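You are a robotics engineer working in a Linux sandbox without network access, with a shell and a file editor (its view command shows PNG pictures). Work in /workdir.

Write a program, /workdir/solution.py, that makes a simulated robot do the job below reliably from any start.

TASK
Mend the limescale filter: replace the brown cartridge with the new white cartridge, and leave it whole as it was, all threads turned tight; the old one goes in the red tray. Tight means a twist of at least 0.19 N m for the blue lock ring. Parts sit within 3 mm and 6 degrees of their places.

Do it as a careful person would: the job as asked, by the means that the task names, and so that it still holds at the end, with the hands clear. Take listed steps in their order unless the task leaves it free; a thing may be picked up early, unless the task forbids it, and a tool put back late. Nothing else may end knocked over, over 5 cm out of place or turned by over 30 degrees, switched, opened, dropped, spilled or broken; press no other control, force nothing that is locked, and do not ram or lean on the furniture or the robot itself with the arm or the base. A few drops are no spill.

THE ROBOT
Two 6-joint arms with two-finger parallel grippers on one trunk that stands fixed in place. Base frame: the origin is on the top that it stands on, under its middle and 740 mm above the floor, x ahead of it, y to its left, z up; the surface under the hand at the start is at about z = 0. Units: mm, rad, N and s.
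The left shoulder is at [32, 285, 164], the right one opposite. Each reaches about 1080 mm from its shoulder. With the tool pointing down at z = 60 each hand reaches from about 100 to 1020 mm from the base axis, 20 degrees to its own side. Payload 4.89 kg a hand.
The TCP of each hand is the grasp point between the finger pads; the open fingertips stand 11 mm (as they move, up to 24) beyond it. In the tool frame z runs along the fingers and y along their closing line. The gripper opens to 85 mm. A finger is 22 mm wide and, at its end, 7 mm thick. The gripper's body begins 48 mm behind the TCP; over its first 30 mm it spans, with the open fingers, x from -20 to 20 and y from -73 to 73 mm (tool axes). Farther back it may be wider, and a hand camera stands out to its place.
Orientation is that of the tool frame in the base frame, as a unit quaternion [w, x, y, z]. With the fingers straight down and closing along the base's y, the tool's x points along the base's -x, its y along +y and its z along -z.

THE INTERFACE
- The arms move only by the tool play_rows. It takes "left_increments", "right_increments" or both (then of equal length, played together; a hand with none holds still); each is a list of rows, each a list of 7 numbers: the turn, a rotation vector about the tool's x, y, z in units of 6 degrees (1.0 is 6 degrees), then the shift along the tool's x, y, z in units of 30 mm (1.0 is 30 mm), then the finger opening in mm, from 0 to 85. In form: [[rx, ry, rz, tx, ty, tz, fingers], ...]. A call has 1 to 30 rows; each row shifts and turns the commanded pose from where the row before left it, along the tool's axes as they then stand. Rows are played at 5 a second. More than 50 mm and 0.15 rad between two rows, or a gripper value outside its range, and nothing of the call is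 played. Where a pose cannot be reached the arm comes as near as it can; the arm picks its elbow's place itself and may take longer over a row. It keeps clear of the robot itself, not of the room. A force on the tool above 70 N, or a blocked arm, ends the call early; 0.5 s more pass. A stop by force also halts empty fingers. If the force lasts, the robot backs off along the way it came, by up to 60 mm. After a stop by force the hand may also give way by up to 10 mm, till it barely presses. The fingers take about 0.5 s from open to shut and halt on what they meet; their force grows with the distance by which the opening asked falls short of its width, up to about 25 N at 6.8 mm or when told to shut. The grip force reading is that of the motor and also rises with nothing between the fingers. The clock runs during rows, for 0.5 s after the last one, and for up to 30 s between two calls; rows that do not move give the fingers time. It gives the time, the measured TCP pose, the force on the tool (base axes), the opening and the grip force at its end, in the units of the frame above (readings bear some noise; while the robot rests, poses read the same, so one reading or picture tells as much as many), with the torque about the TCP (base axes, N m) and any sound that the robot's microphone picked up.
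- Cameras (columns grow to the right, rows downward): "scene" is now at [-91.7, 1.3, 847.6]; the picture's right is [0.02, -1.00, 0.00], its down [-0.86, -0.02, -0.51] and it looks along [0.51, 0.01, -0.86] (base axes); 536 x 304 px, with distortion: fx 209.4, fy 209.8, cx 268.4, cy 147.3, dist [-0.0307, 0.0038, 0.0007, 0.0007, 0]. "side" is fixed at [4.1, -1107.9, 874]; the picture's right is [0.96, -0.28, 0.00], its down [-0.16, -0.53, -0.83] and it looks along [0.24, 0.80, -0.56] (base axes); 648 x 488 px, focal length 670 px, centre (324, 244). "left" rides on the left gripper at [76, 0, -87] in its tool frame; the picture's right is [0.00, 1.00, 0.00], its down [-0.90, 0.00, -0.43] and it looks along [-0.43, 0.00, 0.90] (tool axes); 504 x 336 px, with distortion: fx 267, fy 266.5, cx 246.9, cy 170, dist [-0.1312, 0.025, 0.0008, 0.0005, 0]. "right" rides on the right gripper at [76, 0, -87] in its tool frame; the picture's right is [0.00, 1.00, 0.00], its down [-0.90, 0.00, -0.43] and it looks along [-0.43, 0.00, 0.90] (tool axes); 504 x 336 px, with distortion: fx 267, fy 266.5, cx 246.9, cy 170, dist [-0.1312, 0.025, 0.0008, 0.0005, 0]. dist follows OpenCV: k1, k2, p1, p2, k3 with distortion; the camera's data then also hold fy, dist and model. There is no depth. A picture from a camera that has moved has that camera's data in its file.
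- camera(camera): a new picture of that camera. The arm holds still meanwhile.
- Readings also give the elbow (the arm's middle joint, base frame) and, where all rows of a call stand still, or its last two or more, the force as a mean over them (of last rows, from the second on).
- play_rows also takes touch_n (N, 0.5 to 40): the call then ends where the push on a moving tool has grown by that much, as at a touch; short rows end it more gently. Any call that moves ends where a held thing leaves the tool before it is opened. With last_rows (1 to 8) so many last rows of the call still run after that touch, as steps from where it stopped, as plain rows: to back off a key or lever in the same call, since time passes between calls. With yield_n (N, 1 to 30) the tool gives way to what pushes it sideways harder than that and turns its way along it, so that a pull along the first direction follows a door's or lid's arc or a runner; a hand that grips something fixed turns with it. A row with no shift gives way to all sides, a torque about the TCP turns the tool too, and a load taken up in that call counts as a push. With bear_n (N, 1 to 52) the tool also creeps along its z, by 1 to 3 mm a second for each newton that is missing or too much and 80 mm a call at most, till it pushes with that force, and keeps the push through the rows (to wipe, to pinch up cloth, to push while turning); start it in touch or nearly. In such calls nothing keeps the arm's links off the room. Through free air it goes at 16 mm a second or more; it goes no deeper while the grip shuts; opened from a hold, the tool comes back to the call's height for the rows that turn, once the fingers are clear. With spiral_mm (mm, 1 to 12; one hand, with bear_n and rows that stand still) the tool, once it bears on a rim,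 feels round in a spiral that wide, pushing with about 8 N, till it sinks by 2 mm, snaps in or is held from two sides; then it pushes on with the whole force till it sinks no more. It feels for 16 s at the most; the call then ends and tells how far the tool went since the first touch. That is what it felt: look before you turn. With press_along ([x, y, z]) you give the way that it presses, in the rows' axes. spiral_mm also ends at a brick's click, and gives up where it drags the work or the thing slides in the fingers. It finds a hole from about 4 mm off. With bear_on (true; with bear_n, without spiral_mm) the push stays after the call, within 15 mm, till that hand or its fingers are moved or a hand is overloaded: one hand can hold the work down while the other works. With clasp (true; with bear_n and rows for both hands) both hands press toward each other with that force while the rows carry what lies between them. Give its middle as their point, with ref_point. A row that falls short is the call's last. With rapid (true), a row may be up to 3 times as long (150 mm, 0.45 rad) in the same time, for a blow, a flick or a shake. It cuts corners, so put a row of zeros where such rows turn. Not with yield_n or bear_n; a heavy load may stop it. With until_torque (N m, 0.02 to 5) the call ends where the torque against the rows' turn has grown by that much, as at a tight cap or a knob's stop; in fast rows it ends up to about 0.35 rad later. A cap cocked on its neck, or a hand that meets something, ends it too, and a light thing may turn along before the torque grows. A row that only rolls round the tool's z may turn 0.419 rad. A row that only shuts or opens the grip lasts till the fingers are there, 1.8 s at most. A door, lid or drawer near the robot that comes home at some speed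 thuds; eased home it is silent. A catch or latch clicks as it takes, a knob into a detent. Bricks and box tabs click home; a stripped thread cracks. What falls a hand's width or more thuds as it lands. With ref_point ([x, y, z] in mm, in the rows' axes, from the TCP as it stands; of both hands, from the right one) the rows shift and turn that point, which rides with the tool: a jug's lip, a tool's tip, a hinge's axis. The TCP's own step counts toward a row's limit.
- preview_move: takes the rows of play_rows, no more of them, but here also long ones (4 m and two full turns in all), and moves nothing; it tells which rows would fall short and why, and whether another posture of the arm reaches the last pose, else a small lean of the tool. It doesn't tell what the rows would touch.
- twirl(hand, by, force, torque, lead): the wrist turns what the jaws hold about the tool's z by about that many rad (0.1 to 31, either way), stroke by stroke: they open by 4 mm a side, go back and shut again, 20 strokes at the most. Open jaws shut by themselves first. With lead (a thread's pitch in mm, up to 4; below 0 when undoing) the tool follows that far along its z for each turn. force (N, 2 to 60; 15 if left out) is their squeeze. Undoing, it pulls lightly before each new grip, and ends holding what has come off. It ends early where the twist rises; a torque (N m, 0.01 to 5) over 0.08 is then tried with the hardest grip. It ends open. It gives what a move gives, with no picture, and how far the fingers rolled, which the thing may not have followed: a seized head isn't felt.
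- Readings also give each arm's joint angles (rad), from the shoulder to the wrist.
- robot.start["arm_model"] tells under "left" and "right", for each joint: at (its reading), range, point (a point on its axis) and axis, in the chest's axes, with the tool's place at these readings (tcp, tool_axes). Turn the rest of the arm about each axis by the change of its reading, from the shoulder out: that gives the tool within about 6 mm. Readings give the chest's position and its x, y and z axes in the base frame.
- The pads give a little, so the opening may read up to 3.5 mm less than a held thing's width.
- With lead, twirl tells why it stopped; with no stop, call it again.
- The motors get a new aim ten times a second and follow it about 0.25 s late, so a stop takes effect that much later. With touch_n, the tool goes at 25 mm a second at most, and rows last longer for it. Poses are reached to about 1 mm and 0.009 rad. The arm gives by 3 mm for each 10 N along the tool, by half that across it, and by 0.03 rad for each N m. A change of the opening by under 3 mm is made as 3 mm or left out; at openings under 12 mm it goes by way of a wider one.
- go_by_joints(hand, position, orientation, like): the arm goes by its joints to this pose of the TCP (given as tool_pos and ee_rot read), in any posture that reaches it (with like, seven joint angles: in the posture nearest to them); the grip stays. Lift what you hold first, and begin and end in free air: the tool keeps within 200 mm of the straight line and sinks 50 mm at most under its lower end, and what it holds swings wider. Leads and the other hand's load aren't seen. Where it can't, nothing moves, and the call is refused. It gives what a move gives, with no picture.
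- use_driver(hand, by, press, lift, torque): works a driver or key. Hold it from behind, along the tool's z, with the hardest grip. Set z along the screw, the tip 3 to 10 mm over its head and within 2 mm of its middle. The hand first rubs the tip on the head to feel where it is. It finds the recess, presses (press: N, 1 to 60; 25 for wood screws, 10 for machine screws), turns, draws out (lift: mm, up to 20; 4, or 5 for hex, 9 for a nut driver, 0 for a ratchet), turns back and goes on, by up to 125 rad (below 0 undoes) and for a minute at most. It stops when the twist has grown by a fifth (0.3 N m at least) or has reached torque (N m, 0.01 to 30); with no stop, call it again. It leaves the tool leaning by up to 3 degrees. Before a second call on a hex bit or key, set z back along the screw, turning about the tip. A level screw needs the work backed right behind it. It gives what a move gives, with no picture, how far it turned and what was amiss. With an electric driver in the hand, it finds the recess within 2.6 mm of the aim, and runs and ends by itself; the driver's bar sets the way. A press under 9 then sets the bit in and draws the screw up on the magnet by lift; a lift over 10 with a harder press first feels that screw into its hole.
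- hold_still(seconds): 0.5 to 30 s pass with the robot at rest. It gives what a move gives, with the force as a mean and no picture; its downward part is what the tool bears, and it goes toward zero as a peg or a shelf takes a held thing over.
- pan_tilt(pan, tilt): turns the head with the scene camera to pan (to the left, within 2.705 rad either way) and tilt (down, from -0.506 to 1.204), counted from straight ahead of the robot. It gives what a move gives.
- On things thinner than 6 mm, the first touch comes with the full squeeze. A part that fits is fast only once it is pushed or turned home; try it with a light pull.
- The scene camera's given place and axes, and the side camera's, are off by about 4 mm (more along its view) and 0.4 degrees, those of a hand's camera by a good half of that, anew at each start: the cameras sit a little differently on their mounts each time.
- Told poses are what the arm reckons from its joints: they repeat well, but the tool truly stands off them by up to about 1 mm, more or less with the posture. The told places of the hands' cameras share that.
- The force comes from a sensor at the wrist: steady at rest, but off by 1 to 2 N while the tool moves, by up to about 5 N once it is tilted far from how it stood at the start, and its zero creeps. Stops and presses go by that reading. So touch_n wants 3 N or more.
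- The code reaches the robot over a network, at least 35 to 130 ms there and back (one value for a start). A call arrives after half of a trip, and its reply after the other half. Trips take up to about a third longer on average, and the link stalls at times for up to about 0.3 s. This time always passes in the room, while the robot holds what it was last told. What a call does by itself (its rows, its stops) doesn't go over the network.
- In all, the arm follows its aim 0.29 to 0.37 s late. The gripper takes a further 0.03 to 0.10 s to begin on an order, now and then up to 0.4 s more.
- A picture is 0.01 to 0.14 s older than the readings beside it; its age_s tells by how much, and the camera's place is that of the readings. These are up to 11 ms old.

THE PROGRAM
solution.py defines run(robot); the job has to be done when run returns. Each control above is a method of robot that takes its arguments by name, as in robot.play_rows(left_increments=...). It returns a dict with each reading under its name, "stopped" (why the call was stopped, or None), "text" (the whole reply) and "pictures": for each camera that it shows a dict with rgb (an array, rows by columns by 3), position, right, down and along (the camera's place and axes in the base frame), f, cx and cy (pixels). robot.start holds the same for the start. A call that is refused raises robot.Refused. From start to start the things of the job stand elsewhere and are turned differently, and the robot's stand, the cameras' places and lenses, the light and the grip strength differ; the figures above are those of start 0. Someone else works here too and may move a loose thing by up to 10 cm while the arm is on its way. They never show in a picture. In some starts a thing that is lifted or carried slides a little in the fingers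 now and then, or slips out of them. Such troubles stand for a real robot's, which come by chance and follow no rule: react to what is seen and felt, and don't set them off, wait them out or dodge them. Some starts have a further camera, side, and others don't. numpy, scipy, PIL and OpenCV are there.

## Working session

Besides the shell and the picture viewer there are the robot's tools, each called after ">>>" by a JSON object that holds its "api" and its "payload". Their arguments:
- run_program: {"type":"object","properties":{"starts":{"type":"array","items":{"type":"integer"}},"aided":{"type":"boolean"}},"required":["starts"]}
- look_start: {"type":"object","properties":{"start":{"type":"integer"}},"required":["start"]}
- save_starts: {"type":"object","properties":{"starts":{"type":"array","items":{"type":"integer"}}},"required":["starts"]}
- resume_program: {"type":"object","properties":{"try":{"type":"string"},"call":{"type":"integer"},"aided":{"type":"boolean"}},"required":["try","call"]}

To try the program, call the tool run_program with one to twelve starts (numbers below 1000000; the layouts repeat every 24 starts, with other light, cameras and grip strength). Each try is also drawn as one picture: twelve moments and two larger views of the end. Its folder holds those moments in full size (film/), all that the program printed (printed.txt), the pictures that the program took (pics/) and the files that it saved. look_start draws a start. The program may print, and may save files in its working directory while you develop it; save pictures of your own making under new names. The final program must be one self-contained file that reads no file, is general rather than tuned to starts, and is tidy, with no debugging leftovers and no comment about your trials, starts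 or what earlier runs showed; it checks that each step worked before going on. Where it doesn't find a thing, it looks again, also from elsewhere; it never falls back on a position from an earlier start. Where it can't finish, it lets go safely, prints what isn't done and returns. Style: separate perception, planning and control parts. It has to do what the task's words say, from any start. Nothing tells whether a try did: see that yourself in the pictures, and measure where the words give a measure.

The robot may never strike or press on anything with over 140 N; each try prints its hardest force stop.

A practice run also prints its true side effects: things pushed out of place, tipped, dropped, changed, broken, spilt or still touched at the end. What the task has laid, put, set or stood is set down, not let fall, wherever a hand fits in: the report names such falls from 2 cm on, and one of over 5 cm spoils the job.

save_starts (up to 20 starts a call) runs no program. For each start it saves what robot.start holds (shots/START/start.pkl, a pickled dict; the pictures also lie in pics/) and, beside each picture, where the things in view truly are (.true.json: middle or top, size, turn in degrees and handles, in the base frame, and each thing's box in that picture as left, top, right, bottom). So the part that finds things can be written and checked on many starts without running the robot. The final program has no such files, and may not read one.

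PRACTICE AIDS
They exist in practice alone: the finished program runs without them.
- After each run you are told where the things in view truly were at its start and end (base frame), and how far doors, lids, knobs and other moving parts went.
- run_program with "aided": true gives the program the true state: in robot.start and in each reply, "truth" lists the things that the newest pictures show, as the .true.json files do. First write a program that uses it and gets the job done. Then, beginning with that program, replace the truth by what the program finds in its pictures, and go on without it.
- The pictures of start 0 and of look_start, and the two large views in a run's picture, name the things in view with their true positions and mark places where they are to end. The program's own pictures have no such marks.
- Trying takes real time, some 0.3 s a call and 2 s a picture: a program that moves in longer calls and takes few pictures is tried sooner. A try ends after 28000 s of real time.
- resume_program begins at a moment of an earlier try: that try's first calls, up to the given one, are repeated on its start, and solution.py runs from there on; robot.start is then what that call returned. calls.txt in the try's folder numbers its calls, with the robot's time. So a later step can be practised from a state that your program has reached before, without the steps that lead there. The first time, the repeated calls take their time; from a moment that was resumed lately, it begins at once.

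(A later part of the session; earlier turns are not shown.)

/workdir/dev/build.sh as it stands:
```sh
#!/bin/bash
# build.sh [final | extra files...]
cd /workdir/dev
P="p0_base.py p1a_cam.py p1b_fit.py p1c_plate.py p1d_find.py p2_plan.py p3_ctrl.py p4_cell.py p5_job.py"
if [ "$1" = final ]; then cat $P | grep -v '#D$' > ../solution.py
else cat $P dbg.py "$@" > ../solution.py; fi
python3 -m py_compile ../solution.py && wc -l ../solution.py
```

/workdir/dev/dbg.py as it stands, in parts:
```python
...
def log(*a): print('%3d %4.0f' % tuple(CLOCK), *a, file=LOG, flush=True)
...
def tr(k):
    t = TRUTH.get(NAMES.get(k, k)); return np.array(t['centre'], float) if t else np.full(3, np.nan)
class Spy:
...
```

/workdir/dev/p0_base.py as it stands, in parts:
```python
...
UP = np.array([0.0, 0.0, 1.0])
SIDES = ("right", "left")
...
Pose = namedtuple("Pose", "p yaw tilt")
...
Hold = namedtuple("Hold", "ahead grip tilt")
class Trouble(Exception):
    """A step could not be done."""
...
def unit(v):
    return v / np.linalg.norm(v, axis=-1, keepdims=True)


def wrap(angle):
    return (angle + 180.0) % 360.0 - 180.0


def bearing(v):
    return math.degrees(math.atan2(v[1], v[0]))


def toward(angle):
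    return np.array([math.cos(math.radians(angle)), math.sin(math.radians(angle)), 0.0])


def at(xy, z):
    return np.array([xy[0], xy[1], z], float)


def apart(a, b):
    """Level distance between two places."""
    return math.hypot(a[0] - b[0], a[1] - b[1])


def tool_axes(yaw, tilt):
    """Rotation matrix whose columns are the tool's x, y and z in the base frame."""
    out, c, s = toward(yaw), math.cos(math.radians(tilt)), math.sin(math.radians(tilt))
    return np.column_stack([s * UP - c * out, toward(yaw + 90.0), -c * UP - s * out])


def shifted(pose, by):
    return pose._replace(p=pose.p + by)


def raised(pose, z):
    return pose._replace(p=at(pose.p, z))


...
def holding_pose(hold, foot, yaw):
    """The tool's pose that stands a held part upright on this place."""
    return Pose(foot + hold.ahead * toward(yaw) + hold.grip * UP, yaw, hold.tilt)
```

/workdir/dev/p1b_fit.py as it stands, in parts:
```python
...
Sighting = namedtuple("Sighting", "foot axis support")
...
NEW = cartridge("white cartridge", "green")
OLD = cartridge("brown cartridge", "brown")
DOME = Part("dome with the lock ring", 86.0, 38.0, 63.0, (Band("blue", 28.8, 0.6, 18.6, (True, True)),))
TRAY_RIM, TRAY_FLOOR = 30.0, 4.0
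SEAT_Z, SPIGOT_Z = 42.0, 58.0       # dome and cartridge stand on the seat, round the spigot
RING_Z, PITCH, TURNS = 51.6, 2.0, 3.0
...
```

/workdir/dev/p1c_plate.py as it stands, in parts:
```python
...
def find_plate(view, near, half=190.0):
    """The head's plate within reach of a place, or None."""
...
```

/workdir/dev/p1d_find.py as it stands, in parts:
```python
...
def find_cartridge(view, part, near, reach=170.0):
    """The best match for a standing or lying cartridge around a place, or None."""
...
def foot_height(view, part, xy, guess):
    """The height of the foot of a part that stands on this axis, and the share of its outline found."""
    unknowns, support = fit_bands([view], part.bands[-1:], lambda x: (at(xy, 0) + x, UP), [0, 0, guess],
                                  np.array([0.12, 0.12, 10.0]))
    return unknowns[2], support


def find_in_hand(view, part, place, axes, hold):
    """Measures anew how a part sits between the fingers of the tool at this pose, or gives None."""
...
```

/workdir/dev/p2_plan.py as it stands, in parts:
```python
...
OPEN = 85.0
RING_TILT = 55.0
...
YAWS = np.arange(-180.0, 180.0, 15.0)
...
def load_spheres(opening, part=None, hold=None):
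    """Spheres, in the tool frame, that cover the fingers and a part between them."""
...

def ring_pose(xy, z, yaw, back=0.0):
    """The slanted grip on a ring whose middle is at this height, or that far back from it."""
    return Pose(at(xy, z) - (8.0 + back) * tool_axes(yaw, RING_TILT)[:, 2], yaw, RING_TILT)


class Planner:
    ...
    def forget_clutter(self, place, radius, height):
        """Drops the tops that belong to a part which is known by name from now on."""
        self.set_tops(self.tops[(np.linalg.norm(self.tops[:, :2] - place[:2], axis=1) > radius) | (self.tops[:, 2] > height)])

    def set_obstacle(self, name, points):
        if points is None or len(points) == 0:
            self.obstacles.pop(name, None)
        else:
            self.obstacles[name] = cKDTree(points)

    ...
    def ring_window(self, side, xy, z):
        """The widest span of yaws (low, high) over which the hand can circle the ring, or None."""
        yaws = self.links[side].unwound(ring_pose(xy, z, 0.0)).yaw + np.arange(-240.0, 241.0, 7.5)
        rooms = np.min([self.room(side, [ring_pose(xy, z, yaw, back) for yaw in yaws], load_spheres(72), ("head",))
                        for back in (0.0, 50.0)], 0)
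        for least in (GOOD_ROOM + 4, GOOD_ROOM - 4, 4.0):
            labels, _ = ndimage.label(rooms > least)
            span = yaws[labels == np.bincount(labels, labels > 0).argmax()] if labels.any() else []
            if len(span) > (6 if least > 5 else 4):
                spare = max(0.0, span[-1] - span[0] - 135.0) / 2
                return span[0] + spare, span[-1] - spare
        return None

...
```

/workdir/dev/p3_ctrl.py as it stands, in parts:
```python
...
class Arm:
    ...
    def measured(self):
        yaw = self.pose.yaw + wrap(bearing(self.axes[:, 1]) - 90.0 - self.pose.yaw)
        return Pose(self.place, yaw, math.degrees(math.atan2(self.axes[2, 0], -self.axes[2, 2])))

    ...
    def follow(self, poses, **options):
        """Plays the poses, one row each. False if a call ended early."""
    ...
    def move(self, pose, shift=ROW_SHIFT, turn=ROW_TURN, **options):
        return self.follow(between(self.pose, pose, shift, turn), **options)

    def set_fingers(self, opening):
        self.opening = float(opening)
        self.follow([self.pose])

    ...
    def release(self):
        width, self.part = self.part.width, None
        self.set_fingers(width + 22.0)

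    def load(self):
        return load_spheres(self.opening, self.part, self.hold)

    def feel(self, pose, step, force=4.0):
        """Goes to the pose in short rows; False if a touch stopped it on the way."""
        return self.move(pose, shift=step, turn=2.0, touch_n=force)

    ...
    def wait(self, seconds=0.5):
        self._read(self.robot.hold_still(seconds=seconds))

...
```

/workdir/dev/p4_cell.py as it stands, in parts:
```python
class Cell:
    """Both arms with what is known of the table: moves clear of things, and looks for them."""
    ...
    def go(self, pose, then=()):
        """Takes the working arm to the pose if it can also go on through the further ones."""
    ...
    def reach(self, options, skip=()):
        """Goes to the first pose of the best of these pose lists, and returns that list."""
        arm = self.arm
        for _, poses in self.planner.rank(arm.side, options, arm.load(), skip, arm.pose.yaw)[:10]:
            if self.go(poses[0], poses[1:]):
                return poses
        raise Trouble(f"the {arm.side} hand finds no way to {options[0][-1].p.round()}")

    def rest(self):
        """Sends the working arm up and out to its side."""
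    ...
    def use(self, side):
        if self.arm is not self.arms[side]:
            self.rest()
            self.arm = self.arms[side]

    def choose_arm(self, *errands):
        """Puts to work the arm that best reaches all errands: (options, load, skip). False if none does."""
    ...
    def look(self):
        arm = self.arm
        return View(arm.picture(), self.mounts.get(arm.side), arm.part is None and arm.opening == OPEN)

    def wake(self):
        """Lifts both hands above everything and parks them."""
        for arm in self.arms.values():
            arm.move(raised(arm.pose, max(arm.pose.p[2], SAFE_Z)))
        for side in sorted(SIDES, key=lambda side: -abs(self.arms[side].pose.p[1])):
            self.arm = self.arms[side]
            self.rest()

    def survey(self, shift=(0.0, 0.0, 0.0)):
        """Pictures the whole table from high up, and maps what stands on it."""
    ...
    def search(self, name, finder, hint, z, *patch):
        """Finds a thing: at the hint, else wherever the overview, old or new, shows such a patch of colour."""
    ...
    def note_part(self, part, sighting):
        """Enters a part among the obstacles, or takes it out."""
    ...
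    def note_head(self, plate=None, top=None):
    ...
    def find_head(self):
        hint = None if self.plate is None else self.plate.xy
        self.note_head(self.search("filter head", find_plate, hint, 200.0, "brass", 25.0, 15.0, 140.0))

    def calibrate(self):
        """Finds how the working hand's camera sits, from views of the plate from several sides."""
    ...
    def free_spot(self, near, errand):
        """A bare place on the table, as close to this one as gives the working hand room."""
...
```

```bash
cd /workdir && cat >> dev/p0_base.py <<'E'


def hold_of(pose, foot, axis):
    """The hold that fingers shut at this pose have on a part."""
    axes = tool_axes(pose.yaw, pose.tilt)
    tilt = math.degrees(math.atan2(axes[:, 0] @ axis, -axes[:, 2] @ axis))
    ahead, _, grip = tool_axes(0.0, tilt) @ axes.T @ (pose.p - foot)
    return Hold(ahead, grip, tilt)


def drawn_back(pose, by):
    return shifted(pose, -by * tool_axes(pose.yaw, pose.tilt)[:, 2])
E
cat >> dev/p2_plan.py <<'E'


def upright_grips(part, foot, lift):
    """Ways to take a standing part from above: hover, grip, lifted."""
    heights = (part.length + 46.0, part.grip, part.grip + lift)
    return [[Pose(foot + z * UP, yaw, 0.0) for z in heights] for yaw in YAWS]


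def lying_grips(part, foot, axis):
    """Slanted ways to take a lying part so that it can be stood on its foot: approach, grip, lifted."""
    options = []
    for turn, tilt in ((180, -30), (180, -21), (180, -12), (0, 42), (0, 50)):
        lean = math.radians(abs(tilt))
        middle = foot + (part.grip - 4.0) * axis
        fingertips = 22.0 * math.cos(lean) + 11.0 * math.sin(lean)
        grip = drawn_back(Pose(middle, bearing(axis) + turn, tilt), (fingertips - 10.0) / math.cos(lean))
        options.append([drawn_back(grip, 75.0), grip, shifted(grip, 75.0 * UP)])
    return options


def set_downs(hold, foot, lift):
    """Ways to stand a held part on a place: above it, down, hand drawn back."""
    downs = [holding_pose(hold, foot, yaw) for yaw in YAWS]
    return [[shifted(down, lift * UP), down, drawn_back(down, 60.0)] for down in downs]
E
cat > dev/p5_job.py <<'E'


# ======================================================================================
# The job
# ======================================================================================

TIGHT = 0.40            # twist that the ring is brought to
RING_WIDTH = 58.0
SEARCH_PATTERN = [(0.0, 0.0)] + [(r * math.cos(a), r * math.sin(a)) for r, count in ((1.6, 6), (3.2, 10))
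                                 for a in np.arange(count) * 2 * np.pi / count]


class RingHand:
    """A slanted hand at the lock ring. It turns the ring by circling the filter's axis."""

    def __init__(self, cell, ring_z, undoing):
        self.cell, self.z = cell, ring_z
        self.sense = 1.0 if undoing else -1.0
        for _ in range(4):
            cell.find_head()
            windows = {side: cell.planner.ring_window(side, cell.plate.xy, ring_z) for side in SIDES}
            spans = {side: w[1] - w[0] + 10 * (cell.arm is cell.arms[side]) for side, w in windows.items() if w}
            if not spans:
                break
            cell.use(max(spans, key=spans.get))
            cell.calibrate()
            self.arm, self.xy = cell.arm, cell.plate.xy
            if self._come_near(*windows[self.arm.side]):
                return
        raise Trouble("no hand gets at the lock ring")

    def _come_near(self, low, high):
        self.arm.set_fingers(72.0)
        while high - low >= 30.0:
            self.first, self.last = (low, high) if self.sense > 0 else (high, low)
            if self.cell.go(self._pose(self.first, back=55.0), [self._pose(self.first)] + self._arc(self.first, self.last, 0.0)):
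                log('ring window', self.arm.side, low, high)  #D
                if self.arm.feel(self._pose(self.first), 4.0):
                    return True
                self.leave()
                return False
            low, high = low + 10.0, high - 10.0
        return False

    def _pose(self, yaw, rise=0.0, back=0.0):
        return drawn_back(ring_pose(self.xy, self.z + 3.0 + rise, yaw), back)

    def _arc(self, start, end, rise, lead=0.0, step=7.5):
        yaws = np.linspace(start, end, max(1, math.ceil(abs(end - start) / step)) + 1)[1:]
        return [self._pose(yaw, rise + lead * (yaw - start) / 360.0) for yaw in yaws]

    def take(self, press):
        """Opens, goes round to the start of a stroke, grips the ring and presses down by that many mm."""
        arm = self.arm
        self.let_go()
        if abs(arm.pose.yaw - self.first) > 0.1 and not arm.follow(self._arc(arm.pose.yaw, self.first, 0.0)):
            raise Trouble("the hand could not go round the lock ring")
        arm.wait()
        self.idle = arm.twist(self.xy), arm.force[2]
        if not arm.grip(RING_WIDTH):
            raise Trouble("the fingers did not close on the lock ring")
        self.press = press
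        arm.move(self._pose(arm.pose.yaw, -press))

    def turn(self, angle=360.0, step=7.5, **options):
        """Turns the held ring on, to the stroke's end at most. Gives the angle, and False if stopped."""
        start = self.arm.pose.yaw
        end = start + self.sense * min(angle, abs(self.last - start))
        went_on = self.arm.follow(self._arc(start, end, -self.press, PITCH, step), **options)
        turned = self.arm.pose.yaw - start
        self.z = float(np.clip(self.z + PITCH * turned / 360.0, RING_Z, RING_Z + PITCH * TURNS))
        return abs(turned), went_on

    def twist(self):
        """The twist with which the ring now resists."""
        self.arm.wait()
        return -self.sense * (self.arm.twist(self.xy) - self.idle[0])

    def lifts_freely(self):
        arm = self.arm
        arm.move(self._pose(arm.pose.yaw, 2.5))
        arm.wait()
        pulling = arm.force[2]
        self.let_go()
        arm.wait()
        log('   pull %.1f' % (arm.force[2] - pulling))  #D
        return arm.force[2] - pulling < 3.5

    def let_go(self):
        if self.arm.opening < RING_WIDTH:
            self.arm.move(self._pose(self.arm.pose.yaw))
            self.arm.set_fingers(72.0)

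    def leave(self):
        self.let_go()
        self.arm.move(self._pose(self.arm.pose.yaw, back=55.0), shift=20.0)


class Job:
    """The steps of the repair. Each checks its result and tries again where it can."""

    def __init__(self, robot):
        self.cell = Cell(robot)
        self.places = {}                # last known foot of each part that is off the head
        self.tray = None

    def steps(self):
        return [("find the parts", self.take_stock),
                ("undo the lock ring", self.undo_ring),
                ("set the dome aside", self.set_dome_aside),
                ("put the brown cartridge in the red tray", self.discard_old),
                ("fit the white cartridge", lambda: self.fit(NEW, SPIGOT_Z)),
                ("put the dome back", lambda: self.fit(DOME, SEAT_Z + NEW.length)),
                ("tighten the lock ring", self.tighten_ring)]

    # ---- finding ----

    def find_tray(self):
        self.tray = at(self.cell.search("red tray", find_tray, self.tray, 210.0, "red", TRAY_RIM, 90.0, 190.0), TRAY_FLOOR)
        self.cell.planner.forget_clutter(self.tray, 100.0, 70.0)
        self.cell.planner.set_obstacle("tray", [at(self.tray, TRAY_RIM) + r * toward(a) for r in (65, 85) for a in range(0, 360, 10)])

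    def finder(self, part):
        return find_dome if part is DOME else lambda view, near: find_cartridge(view, part, near)

    def note(self, part, sighting):
        self.places[part.name] = sighting
        self.cell.note_part(part, sighting)

    def find_part(self, part):
        hint = self.places.get(part.name)
        patch = ("blue", 12.0, 40.0, 90.0) if part is DOME else (part.bands[0].colour, 45.0, 12.0, 50.0)
        self.note(part, self.cell.search(part.name, self.finder(part), hint and hint.foot, 200.0, *patch))

    def take_stock(self):
        cell = self.cell
        cell.wake()
        cell.survey()
        cell.find_head()
        self.head_yaw = cell.plate.yaw
        self.find_part(NEW)
        self.find_tray()

    # ---- picking up ----

    def grip(self, part, pose, sighting):
        """From the approach pose, goes in and shuts the fingers. Backs out if they do not get the part."""
        arm = self.cell.arm
        start = arm.pose
        arm.set_fingers(part.width + 26.0)
        arm.move(drawn_back(pose, 45.0))
        went_in = arm.feel(pose, 4.0, 3.5)
        if not went_in and np.linalg.norm(arm.place - pose.p) < 9.0:
            went_in = arm.move(drawn_back(arm.pose, 2.0))
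        if went_in and arm.grip(part.width):
            arm.part, arm.hold = part, hold_of(arm.measured(), sighting.foot, sighting.axis)
            log('gripped', part.name, arm.side, 'w %.1f' % arm.width, 'yaw %.0f' % pose.yaw, np.array(arm.hold), 'F', arm.force, 'off', arm.place - pose.p)  #D
            self.cell.note_part(part, None)
            return True
        log('missed', part.name, went_in, arm.width, arm.place, pose.p)  #D
        arm.set_fingers(part.width + 26.0)
        arm.move(start, shift=20.0)
        return False

    def draw_out(self, part, lift, errand):
        """Lifts the dome or the cartridge off the head. False if it does not come."""
        cell = self.cell
        for _ in range(5):
            foot = at(cell.plate.xy, SEAT_Z)
            options = upright_grips(part, foot, lift)
            if not cell.choose_arm((options, load_spheres(OPEN), ("head",)), errand):
                raise Trouble(f"no hand gets at the {part.name}")
            cell.calibrate()
            arm = cell.arm
            arm.set_fingers(OPEN)
            _, pose, _ = cell.reach(options, ("head",))
            plate = find_plate(cell.look(), foot)
            if plate is None or apart(plate.xy, foot) > 8.0:
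                cell.find_head()
                continue
            cell.note_head(plate)
            log('head err', plate.xy - tr('head')[:2], 'yaw %.1f' % plate.yaw, len(plate.holes))  #D
            foot = at(plate.xy, SEAT_Z)
            pose = pose._replace(p=foot + part.grip * UP)
            if self.grip(part, pose, Sighting(foot, UP, 1.0)):
                if not arm.feel(shifted(pose, 20.0 * UP), 1.5, 6.0):
                    log('stuck', arm.force, arm.place)  #D
                    arm.move(pose)
                    arm.release()
                    arm.move(shifted(pose, 60.0 * UP))
                    return False
                self.places[part.name] = Sighting(foot, UP, 0.0)
                arm.move(shifted(pose, lift * UP), shift=15.0)
                return True
        raise Trouble(f"the fingers did not get the {part.name}")

    def sight_closely(self, part, known):
        """Looks again from the approach pose. Gives the part if it still is about as known, else finds it anew."""
        seen = self.finder(part)(self.cell.look(), known.foot)
        if seen is None:
            self.find_part(part)
            return None
        self.note(part, seen)
        log('saw', part.name, 'err', seen.foot + seen.axis * (43 if part is DOME else 38) - tr(part.name if part is not DOME else 'dome'), 'support %.2f' % seen.support)  #D
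        return seen if np.linalg.norm(seen.foot - known.foot) < 14.0 and seen.axis @ known.axis > 0.97 else None

    def pick_up(self, part, errand):
        """Takes a loose part from above; a lying one is stood up first."""
        cell = self.cell
        for _ in range(8):
            known = self.places[part.name]
            if known.axis[2] < 0.9:
                self.stand_up(part, known)
                continue
            options, skip = upright_grips(part, known.foot, 50.0), (part.name, "tray")
            if not cell.choose_arm((options, load_spheres(part.width + 26.0), skip), errand):
                raise Trouble(f"no hand gets at the {part.name}")
            cell.calibrate()
            cell.arm.set_fingers(OPEN)
            _, pose, _ = cell.reach(options, skip)
            seen = self.sight_closely(part, known)
            if seen and self.grip(part, pose._replace(p=seen.foot + part.grip * UP), seen):
                cell.arm.move(shifted(cell.arm.pose, 50.0 * UP), shift=15.0)
                return
        raise Trouble(f"the {part.name} could not be picked up")

    def stand_up(self, part, known):
        cell = self.cell
        options, skip = lying_grips(part, known.foot, known.axis), (part.name, "tray", "clutter")
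        if not cell.choose_arm((options, load_spheres(part.width + 26.0), skip)):
            raise Trouble(f"no hand gets at the lying {part.name}")
        cell.calibrate()
        arm = cell.arm
        arm.set_fingers(OPEN)
        _, planned, _ = cell.reach(options, skip)
        seen = self.sight_closely(part, known)
        if seen is None:
            return
        pose = next(way[1] for way in lying_grips(part, seen.foot, unit(seen.axis * (1, 1, 0))) if way[1].tilt == planned.tilt)
        pose = pose._replace(yaw=planned.yaw + wrap(pose.yaw - planned.yaw))
        if self.grip(part, pose, seen):
            arm.move(shifted(pose, 75.0 * UP), shift=15.0)
            self.put_on_table(seen.foot)

    # ---- putting down ----

    def check_hold(self, view=None):
        """Measures where the held part now sits in the fingers."""
        arm = self.cell.arm
        hold = find_in_hand(view or self.cell.look(), arm.part, arm.place, arm.axes, arm.hold)
        log('in hand', arm.part.name, np.array(arm.hold), '->', None if hold is None else np.array(hold), 'true centre', arm.axes.T @ (tr(arm.part.name if arm.part is not DOME else 'dome') - arm.place))  #D
        arm.hold = hold or arm.hold

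    def set_down(self, foot, lift, skip=()):
        """Stands the held part on this place and lets go. False if it does not come to rest there."""
        cell, arm = self.cell, self.cell.arm
        part = arm.part
        above, _, _ = cell.reach(set_downs(arm.hold, foot, lift), skip)
        self.places[part.name] = Sighting(foot, UP, 0.0)
        self.check_hold()
        down = holding_pose(arm.hold, foot, above.yaw)
        arm.move(shifted(down, 22.0 * UP), shift=15.0)
        touched = not arm.feel(shifted(down, -10.0 * UP), 2.0, 3.0)
        log('set down', part.name, touched, 'dz %.1f' % (arm.place[2] - down.p[2]), arm.force)  #D
        if not touched or arm.place[2] > down.p[2] + 12.0:
            arm.move(above, shift=15.0)
            return False
        arm.release()
        arm.move(drawn_back(arm.pose, 60.0), shift=15.0)
        self.note(part, Sighting(foot, UP, 0.0))
        return True

    def put_on_table(self, near):
        cell, arm = self.cell, self.cell.arm

        def errand(spot):
            return set_downs(arm.hold, spot, 40.0), arm.load()

        for spot in itertools.islice(cell.free_spot(near, errand), 6):
            log('spot', spot)  #D
            if self.set_down(spot, 40.0):
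                return
        raise Trouble(f"there is no free place for the {arm.part.name}")

    def head_errand(self, part):
        hold = Hold(0.0, part.grip, 0.0)
        return set_downs(hold, at(self.cell.plate.xy, SEAT_Z), 90.0), load_spheres(part.width, part, hold), ("head",)

    def lower_onto_head(self, entry):
        """Feels the held part over what stands on the head, from that height down to the seat."""
        cell, arm = self.cell, self.cell.arm
        for _ in range(4):
            seat = at(cell.plate.xy, SEAT_Z)
            options = [[Pose(at(seat, entry + arm.hold.grip + 40.0) + 45.0 * toward(way[0].yaw), way[0].yaw, arm.hold.tilt), *way]
                       for way in set_downs(arm.hold, seat, entry + 12.0 - SEAT_Z)]
            yaw = cell.reach(options, ("head",))[0].yaw
            view = cell.look()
            plate = find_plate(view, seat)
            self.check_hold(view)
            if plate is None or apart(plate.xy, seat) > 8.0:
                cell.find_head()
                continue
            cell.note_head(plate)
            log('head err', plate.xy - tr('head')[:2], 'yaw %.1f' % plate.yaw, len(plate.holes))  #D
            seated = holding_pose(arm.hold, at(plate.xy, SEAT_Z), yaw)
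            for offset in SEARCH_PATTERN:
                aim = shifted(seated, at(offset, 0))
                arm.move(shifted(aim, (entry + 6.0 - SEAT_Z) * UP), shift=15.0)
                arm.feel(shifted(aim, -6.0 * UP), 1.8, 3.5)
                short = arm.place[2] - seated.p[2]
                log('lower', arm.part.name, np.array(offset), 'short %.1f' % short, 'F', arm.force, 'off', (arm.place - aim.p)[:2])  #D
                if short < 3.0:
                    return True
                arm.move(raised(arm.pose, seated.p[2] + entry + 6.0 - SEAT_Z), shift=10.0)
        return False

    # ---- the steps ----

    def undo_ring(self):
        hand = RingHand(self.cell, RING_Z, undoing=True)
        hand.take(press=5.0)
        log('F', hand.arm.force, 'w', hand.arm.width, 'tw %.2f' % hand.twist())  #D
        for _ in range(6): hand.turn(4.0); log('   tw %.2f' % hand.twist(), hand.arm.force)  #D
        turned = 24.0 + hand.turn()[0]
        log('   tw %.2f' % hand.twist(), hand.arm.force)  #D
        while turned < (TURNS + 0.1) * 360 or not hand.lifts_freely():
            if turned > 2 * TURNS * 360:
                raise Trouble("the lock ring does not come off")
            hand.take(press=3.0)
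            turned += hand.turn()[0]
            log('   turned %.0f tw %.2f' % (turned, hand.twist()), hand.arm.force)  #D
        hand.leave()

    def set_dome_aside(self):
        cell = self.cell
        if not self.draw_out(DOME, 95.0, self.head_errand(DOME)):
            raise Trouble("the dome does not come off")
        cell.note_head(top=SEAT_Z + OLD.length)
        self.put_on_table(cell.plate.xy)

    def discard_old(self):
        cell = self.cell
        hold = Hold(0.0, OLD.grip, 0.0)
        if not self.draw_out(OLD, 40.0, (set_downs(hold, self.tray, 50.0), load_spheres(OLD.width, OLD, hold), ("tray",))):
            raise Trouble("the brown cartridge does not come out")
        cell.note_head(top=SPIGOT_Z)
        self.find_tray()
        if not self.set_down(self.tray, 50.0, ("tray",)):
            raise Trouble("the brown cartridge does not stand in the tray")

    def fit(self, part, entry):
        cell = self.cell
        self.pick_up(part, self.head_errand(part))
        if not self.lower_onto_head(entry):
            raise Trouble(f"the {part.name} does not go onto the head")
        arm = cell.arm
        arm.release()
        arm.move(shifted(arm.pose, 70.0 * UP), shift=15.0)
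        cell.note_head(top=SEAT_Z + part.length)
        arm.set_fingers(OPEN)
        view = cell.look()
        plate = find_plate(view, cell.plate.xy)
        log('after fit', part.name, plate and foot_height(view, part, plate.xy, SEAT_Z + 5 * (part is DOME)))  #D

    def tighten_ring(self):
        hand = RingHand(self.cell, RING_Z + PITCH * TURNS, undoing=False)
        turned, twist = 0.0, 0.0
        while twist < 0.75 * TIGHT:
            if turned > 2 * TURNS * 360:
                raise Trouble("the lock ring does not take")
            hand.take(press=3.0)
            angle, went_on = hand.turn(step=5.0, until_torque=0.15)
            turned += angle
            log('   turned %.0f tw %.2f' % (turned, hand.twist()), hand.arm.force, went_on)  #D
            if not went_on:
                hand.take(press=5.0)
                for _ in range(12):
                    turned += hand.turn(1.5)[0]
                    twist = hand.twist()
                    log('   tw %.2f' % twist, hand.arm.force)  #D
                    if twist >= TIGHT:
                        break
        hand.leave()
        self.cell.find_head()
        view = self.cell.look()
        log('end', foot_height(view, DOME, self.cell.plate.xy, SEAT_Z), foot_height(view, NEW, self.cell.plate.xy, SEAT_Z), 'head turned %.1f' % (self.cell.plate.yaw - self.head_yaw))  #D


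def run(robot):
    robot = Spy(robot)  #D
    job = Job(robot)
    steps = job.steps()
    for index, (name, step) in enumerate(steps):
        try:
            log('==', name)  #D
            step()
        except Trouble as trouble:
            print(f"Stopped: {trouble}. Not done: {', '.join(name for name, _ in steps[index:])}.")
            log('TROUBLE', trouble)  #D
            job.cell.look()  #D
            return
    job.cell.rest()
    print("Done.")
E
python3 - <<'E'
s=open('/workdir/dev/p2_plan.py').read()
s=s.replace('''def ring_pose(xy, z, yaw, back=0.0):
    """The slanted grip on a ring whose middle is at this height, or that far back from it."""
    return Pose(at(xy, z) - (8.0 + back) * tool_axes(yaw, RING_TILT)[:, 2], yaw, RING_TILT)''','''def ring_pose(xy, z, yaw):
    """The slanted grip on the ring at this height."""
    return drawn_back(Pose(at(xy, z), yaw, RING_TILT), 8.0)''')
s=s.replace("[ring_pose(xy, z, yaw, back) for yaw in yaws]","[drawn_back(ring_pose(xy, z, yaw), back) for yaw in yaws]").replace("for back in (0.0, 50.0)","for back in (0.0, 55.0)")
open('/workdir/dev/p2_plan.py','w').write(s)
E
dev/build.sh
```

```text
1572 ../solution.py
```

>>> {"api": "run_program", "payload": {"starts": [0], "aided": true}}

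```text
start 0: the program ran to its end; ended at 721 s after 492 calls; force stops 0; side effects: none; picture: runs/017_start0/film.png
truly, at the start (base frame, mm): limescale filter head middle [227.0, -33.0, 29.0], turned -127.0 degrees; white cartridge middle [229.0, 181.0, 46.0], turned -122.0 degrees; clear filter dome middle [227.0, -33.0, 85.0], turned -127.0 degrees; blue lock ring middle [227.0, -33.0, 52.0], turned -127.0 degrees; brown cartridge middle [227.0, -33.0, 80.0], turned -127.0 degrees; scale scrap top [277.0, -233.0, 4.0], turned -75.0 degrees; limescale filter leaflet middle [550.0, -278.0, 133.0], turned -75.0 degrees; red tray middle [277.0, -233.0, 15.0], turned -75.0 degrees; blue pyjama top middle [549.0, 418.0, 23.0], its own corners (two of the hem, then the upper outer ends) [[460.0, 398.0, 2.0], [530.0, 339.0, 15.0], [604.0, 330.0, 11.0], [514.0, 519.0, 1.0]], the middle of its top edge [656.0, 384.0, 14.0], 24% lying open; cartridge stand middle [276.0, 214.0, 10.0], turned -93.0 degrees
truly, at the end (base frame, mm): limescale filter head middle [229.0, -35.0, 29.0], turned -126.0 degrees; white cartridge middle [229.0, -34.0, 80.0], turned -121.0 degrees; clear filter dome middle [230.0, -35.0, 85.0], turned -125.0 degrees; blue lock ring middle [229.0, -35.0, 52.0], turned -4.0 degrees; brown cartridge middle [277.0, -234.0, 42.0], turned -127.0 degrees; scale scrap top [277.0, -233.0, 4.0], turned -75.0 degrees; wet flannel middle [397.0, -780.0, 35.0], its own corners [[523.0, -762.0, 23.0], [436.0, -758.0, 23.0], [250.0, -811.0, 23.0], [443.0, -874.0, 24.0]], 49% lying open; damp guest towel middle [102.0, -822.0, 35.0], its own corners [[193.0, -791.0, 23.0], [94.0, -736.0, 23.0], [-56.0, -914.0, 23.0], [199.0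, -928.0, 24.0]], 49% lying open
Done.
```

```bash
cd /workdir && cat runs/017_start0/log.txt | cut -c1-190; wc -l dev/p*.py
```

```text
  0    0 == find the parts
 14   23    no way right Pose(p=array([ 480., -240.,  500.]), yaw=180.0, tilt=25.0) room -999
 42   53    no way left Pose(p=array([480., 240., 500.]), yaw=-180.0, tilt=25.0) room -999
 63   68    candidate filter head [256.    1.3  25. ]
 66   72    candidate white cartridge [224.3 180.6  45. ]
 69   74    candidate red tray [ 276.5 -231.8   30. ]
 72   77 == undo the lock ring
 93  106 calibrated right 5 [-1.43, 0.77, -1.32, 0.12, -0.04, -0.09] worst 0.26 err [0.6 0.2]
 96  112 ring window right 0.0 120.0
101  120 F [ 0.8 -2.5 19.2] w 57.5 tw 0.01
103  122    tw 0.40 [ 1.3 -4.  19. ]
105  124    tw 0.39 [ 0.8 -3.4 19.5]
107  127    tw 0.29 [-1.7 -1.1 15.4]
109  129    tw 0.28 [-1.4 -2.1 15.8]
111  131    tw 0.29 [-1.1 -2.9 15.4]
113  133    tw 0.21 [-0.2 -3.3 15. ]
115  137    tw -0.17 [ 0.3 -3.6 14.4]
123  152    turned 240 tw -0.14 [ 1.1 -2.7 10.1]
131  167    turned 360 tw -0.11 [ 1.  -1.2  6.6]
139  182    turned 480 tw -0.16 [ 3.7 -6.  11.3]
147  198    turned 600 tw -0.05 [ 3.7 -2.2 11. ]
155  213    turned 720 tw -0.02 [ 4.2 -4.5  8. ]
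163  228    turned 840 tw -0.06 [ 4.3 -4.4  8.3]
171  243    turned 960 tw -0.13 [ 4.  -5.4 11.7]
179  259    turned 1080 tw 0.07 [ 6.5 -5.7  7.6]
187  274    turned 1200 tw -0.11 [ 4.8 -4.9  7.5]
188  275       truth blue lock ring [228.0, -32.0, 59.0] yaw -11.0 tilt 0
190  277       truth blue lock ring [228.0, -32.0, 57.0] yaw -11.0 tilt 0
192  280    pull 1.7
193  281 == set the dome aside
197  285 head err [0.6 0.4] yaw -306.9 4
201  293 gripped dome with the lock ring right w 37.5 yaw 120 [ 0.3 63.  -0.1] F [-0.  -0.4  0.8] off [-0.5  0.1  0. ]
202  296       truth clear filter dome [228.0, -33.0, 105.0] yaw -127.0 tilt 0
202  296       truth blue lock ring [228.0, -32.0, 72.0] yaw -11.0 tilt 0
203  298       truth clear filter dome [228.0, -33.0, 180.0] yaw -127.0 tilt 0
203  298       truth blue lock ring [228.0, -33.0, 147.0] yaw -11.0 tilt 0
203  298 spot [383.1   8.8   0. ]
205  301       truth clear filter dome [383.0, 9.0, 83.0] yaw -127.0 tilt 0
205  301       truth blue lock ring [382.0, 9.0, 50.0] yaw -11.0 tilt 0
206  301 in hand dome with the lock ring [ 0.3 63.  -0.1] -> [ 0.3 62.3 -0.5] true centre [-0.1 -0.4 20.3]
207  302       truth clear filter dome [382.0, 9.0, 65.0] yaw -127.0 tilt 0
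207  302       truth blue lock ring [382.0, 9.0, 31.0] yaw -11.0 tilt 0
208  305       truth clear filter dome [382.0, 9.0, 43.0] yaw -127.0 tilt 0
208  305       truth blue lock ring [382.0, 9.0, 10.0] yaw -11.0 tilt 0
208  305 set down dome with the lock ring True dz 0.9 [ 0.3 -0.4  1.1]
210  308 == put the brown cartridge in the red tray
214  311 head err [0.6 0.6] yaw 53.2 4
218  318 gripped brown cartridge right w 27.2 yaw 120 [-0.1 58.1  0.3] F [-0.   0.1  0.6] off [ 0.2 -0.1  0.1]
219  322       truth brown cartridge [228.0, -33.0, 100.0] yaw -127.0 tilt 0
220  323       truth brown cartridge [228.0, -33.0, 120.0] yaw -127.0 tilt 0
222  325       truth brown cartridge [255.0, -194.0, 190.0] yaw -127.0 tilt 0
225  327       truth brown cartridge [277.0, -234.0, 92.0] yaw -127.0 tilt 0
226  327 in hand brown cartridge [-0.1 58.1  0.3] -> [-0.4 58.9  0.2] true centre [ 0.1 -0.2 20.3]
227  329       truth brown cartridge [277.0, -234.0, 65.0] yaw -127.0 tilt 0
228  332       truth brown cartridge [278.0, -234.0, 42.0] yaw -127.0 tilt 0
228  332 set down brown cartridge True dz -1.0 [0.4 0.  0.3]
230  335 == fit the white cartridge
234  340 saw white cartridge err [ 0.8 -0.2 -0. ] support 0.96
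238  347 gripped white cartridge right w 27.2 yaw 165 [ 0.4 57.5  0.1] F [ 0.5 -0.4  0.7] off [-0.2 -0.2 -0.5]
239  349       truth white cartridge [229.0, 181.0, 96.0] yaw -122.0 tilt 0
241  351       truth white cartridge [184.0, -21.0, 135.0] yaw -122.0 tilt 0
242  351 in hand white cartridge [ 0.4 57.5  0.1] -> [ 0.2 57.7  0.5] true centre [-0.8  0.  19.9]
242  351 head err [0.6 0.3] yaw 53.2 4
243  353       truth white cartridge [228.0, -33.0, 102.0] yaw -122.0 tilt 0
244  356       truth white cartridge [228.0, -33.0, 80.0] yaw -122.0 tilt 0
244  356 lower white cartridge [0. 0.] short -0.0 F [ 1.1 -0.2  0.4] off [-0.4 -0.1]
248  360 after fit white cartridge (np.float64(42.75362140913439), np.float64(0.9583333333333334))
248  360 == put the dome back
252  364 saw dome with the lock ring err [1.  0.2 0.1] support 0.94
256  371 gripped dome with the lock ring right w 37.5 yaw 165 [ 0.3 62.8  0.1] F [0.7 0.2 1.3] off [-0.3  0.2 -0.2]
257  372       truth clear filter dome [382.0, 9.0, 93.0] yaw -127.0 tilt 0
257  372       truth blue lock ring [382.0, 9.0, 60.0] yaw -11.0 tilt 0
259  375       truth clear filter dome [184.0, -21.0, 201.0] yaw -127.0 tilt 0
259  375       truth blue lock ring [184.0, -21.0, 167.0] yaw -11.0 tilt 0
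260  375 in hand dome with the lock ring [ 0.3 62.8  0.1] -> [-0.1 62.2 -0.6] true centre [-0.6  0.3 19.6]
260  375 head err [ 0.7 -0. ] yaw 53.2 4
261  377       truth clear filter dome [228.0, -33.0, 167.0] yaw -127.0 tilt 1
261  377       truth blue lock ring [227.0, -33.0, 133.0] yaw -11.0 tilt 1
262  384       truth clear filter dome [228.0, -33.0, 112.0] yaw -127.0 tilt 1
262  384       truth blue lock ring [227.0, -33.0, 79.0] yaw -11.0 tilt 1
263  388       truth clear filter dome [228.0, -33.0, 85.0] yaw -126.0 tilt 1
263  388       truth blue lock ring [228.0, -33.0, 57.0] yaw -11.0 tilt 0
263  388 lower dome with the lock ring [0. 0.] short 1.3 F [ 0.5 -0.3  1.6] off [-0.   0.2]
267  392 after fit dome with the lock ring (np.float64(48.25347037273269), np.float64(0.7291666666666666))
267  392 == tighten the lock ring
273  399 ring window right -41.25 93.75
279  414    turned 135 tw 0.08 [-1.7  3.3 14.1] True
287  429    turned 162 tw 0.07 [-0.5 -0.9  0.1] False
295  438    tw 0.13 [-3.6 -0.2 16.4]
297  440    tw 0.17 [-3.9 -0.1 16.5]
299  442    tw 0.14 [-2.   0.  16.8]
301  444    tw 0.13 [-2.5  0.3 15.6]
303  446    tw 0.06 [-2.6 -0.3 16.1]
305  448    tw 0.12 [-3.8  0.2 15.8]
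307  450    tw 0.14 [-2.6  1.  15.2]
309  452    tw 0.07 [-2.5  1.6 15.2]
311  455    tw 0.08 [-2.7  0.9 15.3]
313  457    tw 0.12 [-3.4  0.6 15.9]
315  459    tw 0.16 [-2.6  0.7 16.2]
317  461    tw 0.13 [-3.6  0.2 16.2]
325  476    turned 315 tw 0.04 [-2.3 -1.1 14.6] True
333  495    turned 450 tw 0.05 [-2.  -0.5 15.2] True
341  513    turned 585 tw 0.12 [-2.1 -0.4 14.3] True
349  532    turned 718 tw 0.04 [ 0.5 -0.1  2.4] False
357  546    tw 0.01 [-3.  -3.9 17.2]
359  548    tw 0.06 [-1.8 -4.1 18.4]
361  550    tw 0.02 [-1.6 -2.9 17.4]
363  552    tw 0.05 [-1.6 -2.6 17.4]
365  554    tw 0.00 [-2.7 -3.7 17.6]
367  556    tw 0.03 [-2.4 -4.1 17.9]
369  558    tw 0.02 [-1.8 -4.  17.6]
371  560    tw 0.14 [-2.8 -2.8 16.6]
373  562    tw 0.00 [-1.8 -2.6 17.2]
375  564    tw 0.04 [-2.2 -2.4 17.5]
377  566    tw 0.08 [-2.4 -3.7 17.6]
379  568    tw 0.04 [-3.6 -0.5 17.4]
387  583    turned 862 tw -0.08 [ 0.4 -1.2  2.6] False
395  596    tw -0.04 [-2.7 -3.2 16.5]
397  598    tw 0.01 [-6.2 -0.5 16.7]
399  600    tw 0.08 [-6.4 -1.1 16.6]
401  602    tw 0.02 [-6.2  0.2 15.6]
403  604    tw 0.03 [-6.4 -0.1 16.1]
405  606    tw -0.05 [-6.7  0.2 15.3]
407  608    tw -0.03 [-6.1 -1.2 16.7]
409  610    tw -0.12 [-6.  -0.1 15.7]
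411  612    tw -0.02 [-6.3 -0.1 16.1]
413  614    tw -0.00 [-6.4  0.7 16.2]
415  616    tw 0.01 [-5.7  0.4 16.2]
417  618    tw -0.06 [-6.   0.9 16.2]
425  635    turned 1015 tw 0.00 [-4.4 13.  13.5] True
426  636       truth limescale filter head [230.0, -34.0, 29.0] yaw -126.0 tilt 0
426  636       truth white cartridge [229.0, -34.0, 80.0] yaw -121.0 tilt 0
426  636       truth clear filter dome [230.0, -34.0, 85.0] yaw -126.0 tilt 0
426  636       truth blue lock ring [230.0, -34.0, 52.0] yaw 56.0 tilt 0
433  650    turned 1058 tw -0.19 [ 0.5 -0.9 -0.3] False
441  661    tw -0.01 [-4.8 -3.8 17.1]
443  664    tw 0.04 [-5.  -3.2 17.4]
445  666    tw 0.12 [-4.3 -2.9 16.8]
447  668    tw 0.13 [-5.2  0.6 16.1]
449  670    tw 0.14 [-5.3 -0.4 13. ]
451  672    tw 0.16 [-5.8 -3.4 13.4]
453  674    tw 0.12 [-1.4 -3.5 13.2]
455  676    tw 0.25 [-1.8 -2.6 13.9]
457  678    tw 0.34 [-3.2  0.9 13.1]
459  680    tw 0.18 [-1.2 -2.  14.1]
461  682    tw 0.21 [-1.3 -2.4 13.7]
463  684    tw 0.22 [-1.8 -0.3 13.5]
471  693    turned 1077 tw -0.31 [-0.6  0.1 -0.1] False
479  703    tw 0.27 [-1.7 -1.2 17. ]
481  706    tw 0.46 [-2.6 -2.5 17. ]
489  713 end (np.float64(43.15588325931016), np.float64(0.625)) (np.float64(41.56080892989666), np.float64(0.9166666666666666)) head turned 1.1
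  105 dev/p0_base.py
  139 dev/p1a_cam.py
  118 dev/p1b_fit.py
   78 dev/p1c_plate.py
   99 dev/p1d_find.py
  284 dev/p2_plan.py
  121 dev/p3_ctrl.py
  201 dev/p4_cell.py
  403 dev/p5_job.py
 1548 total
```

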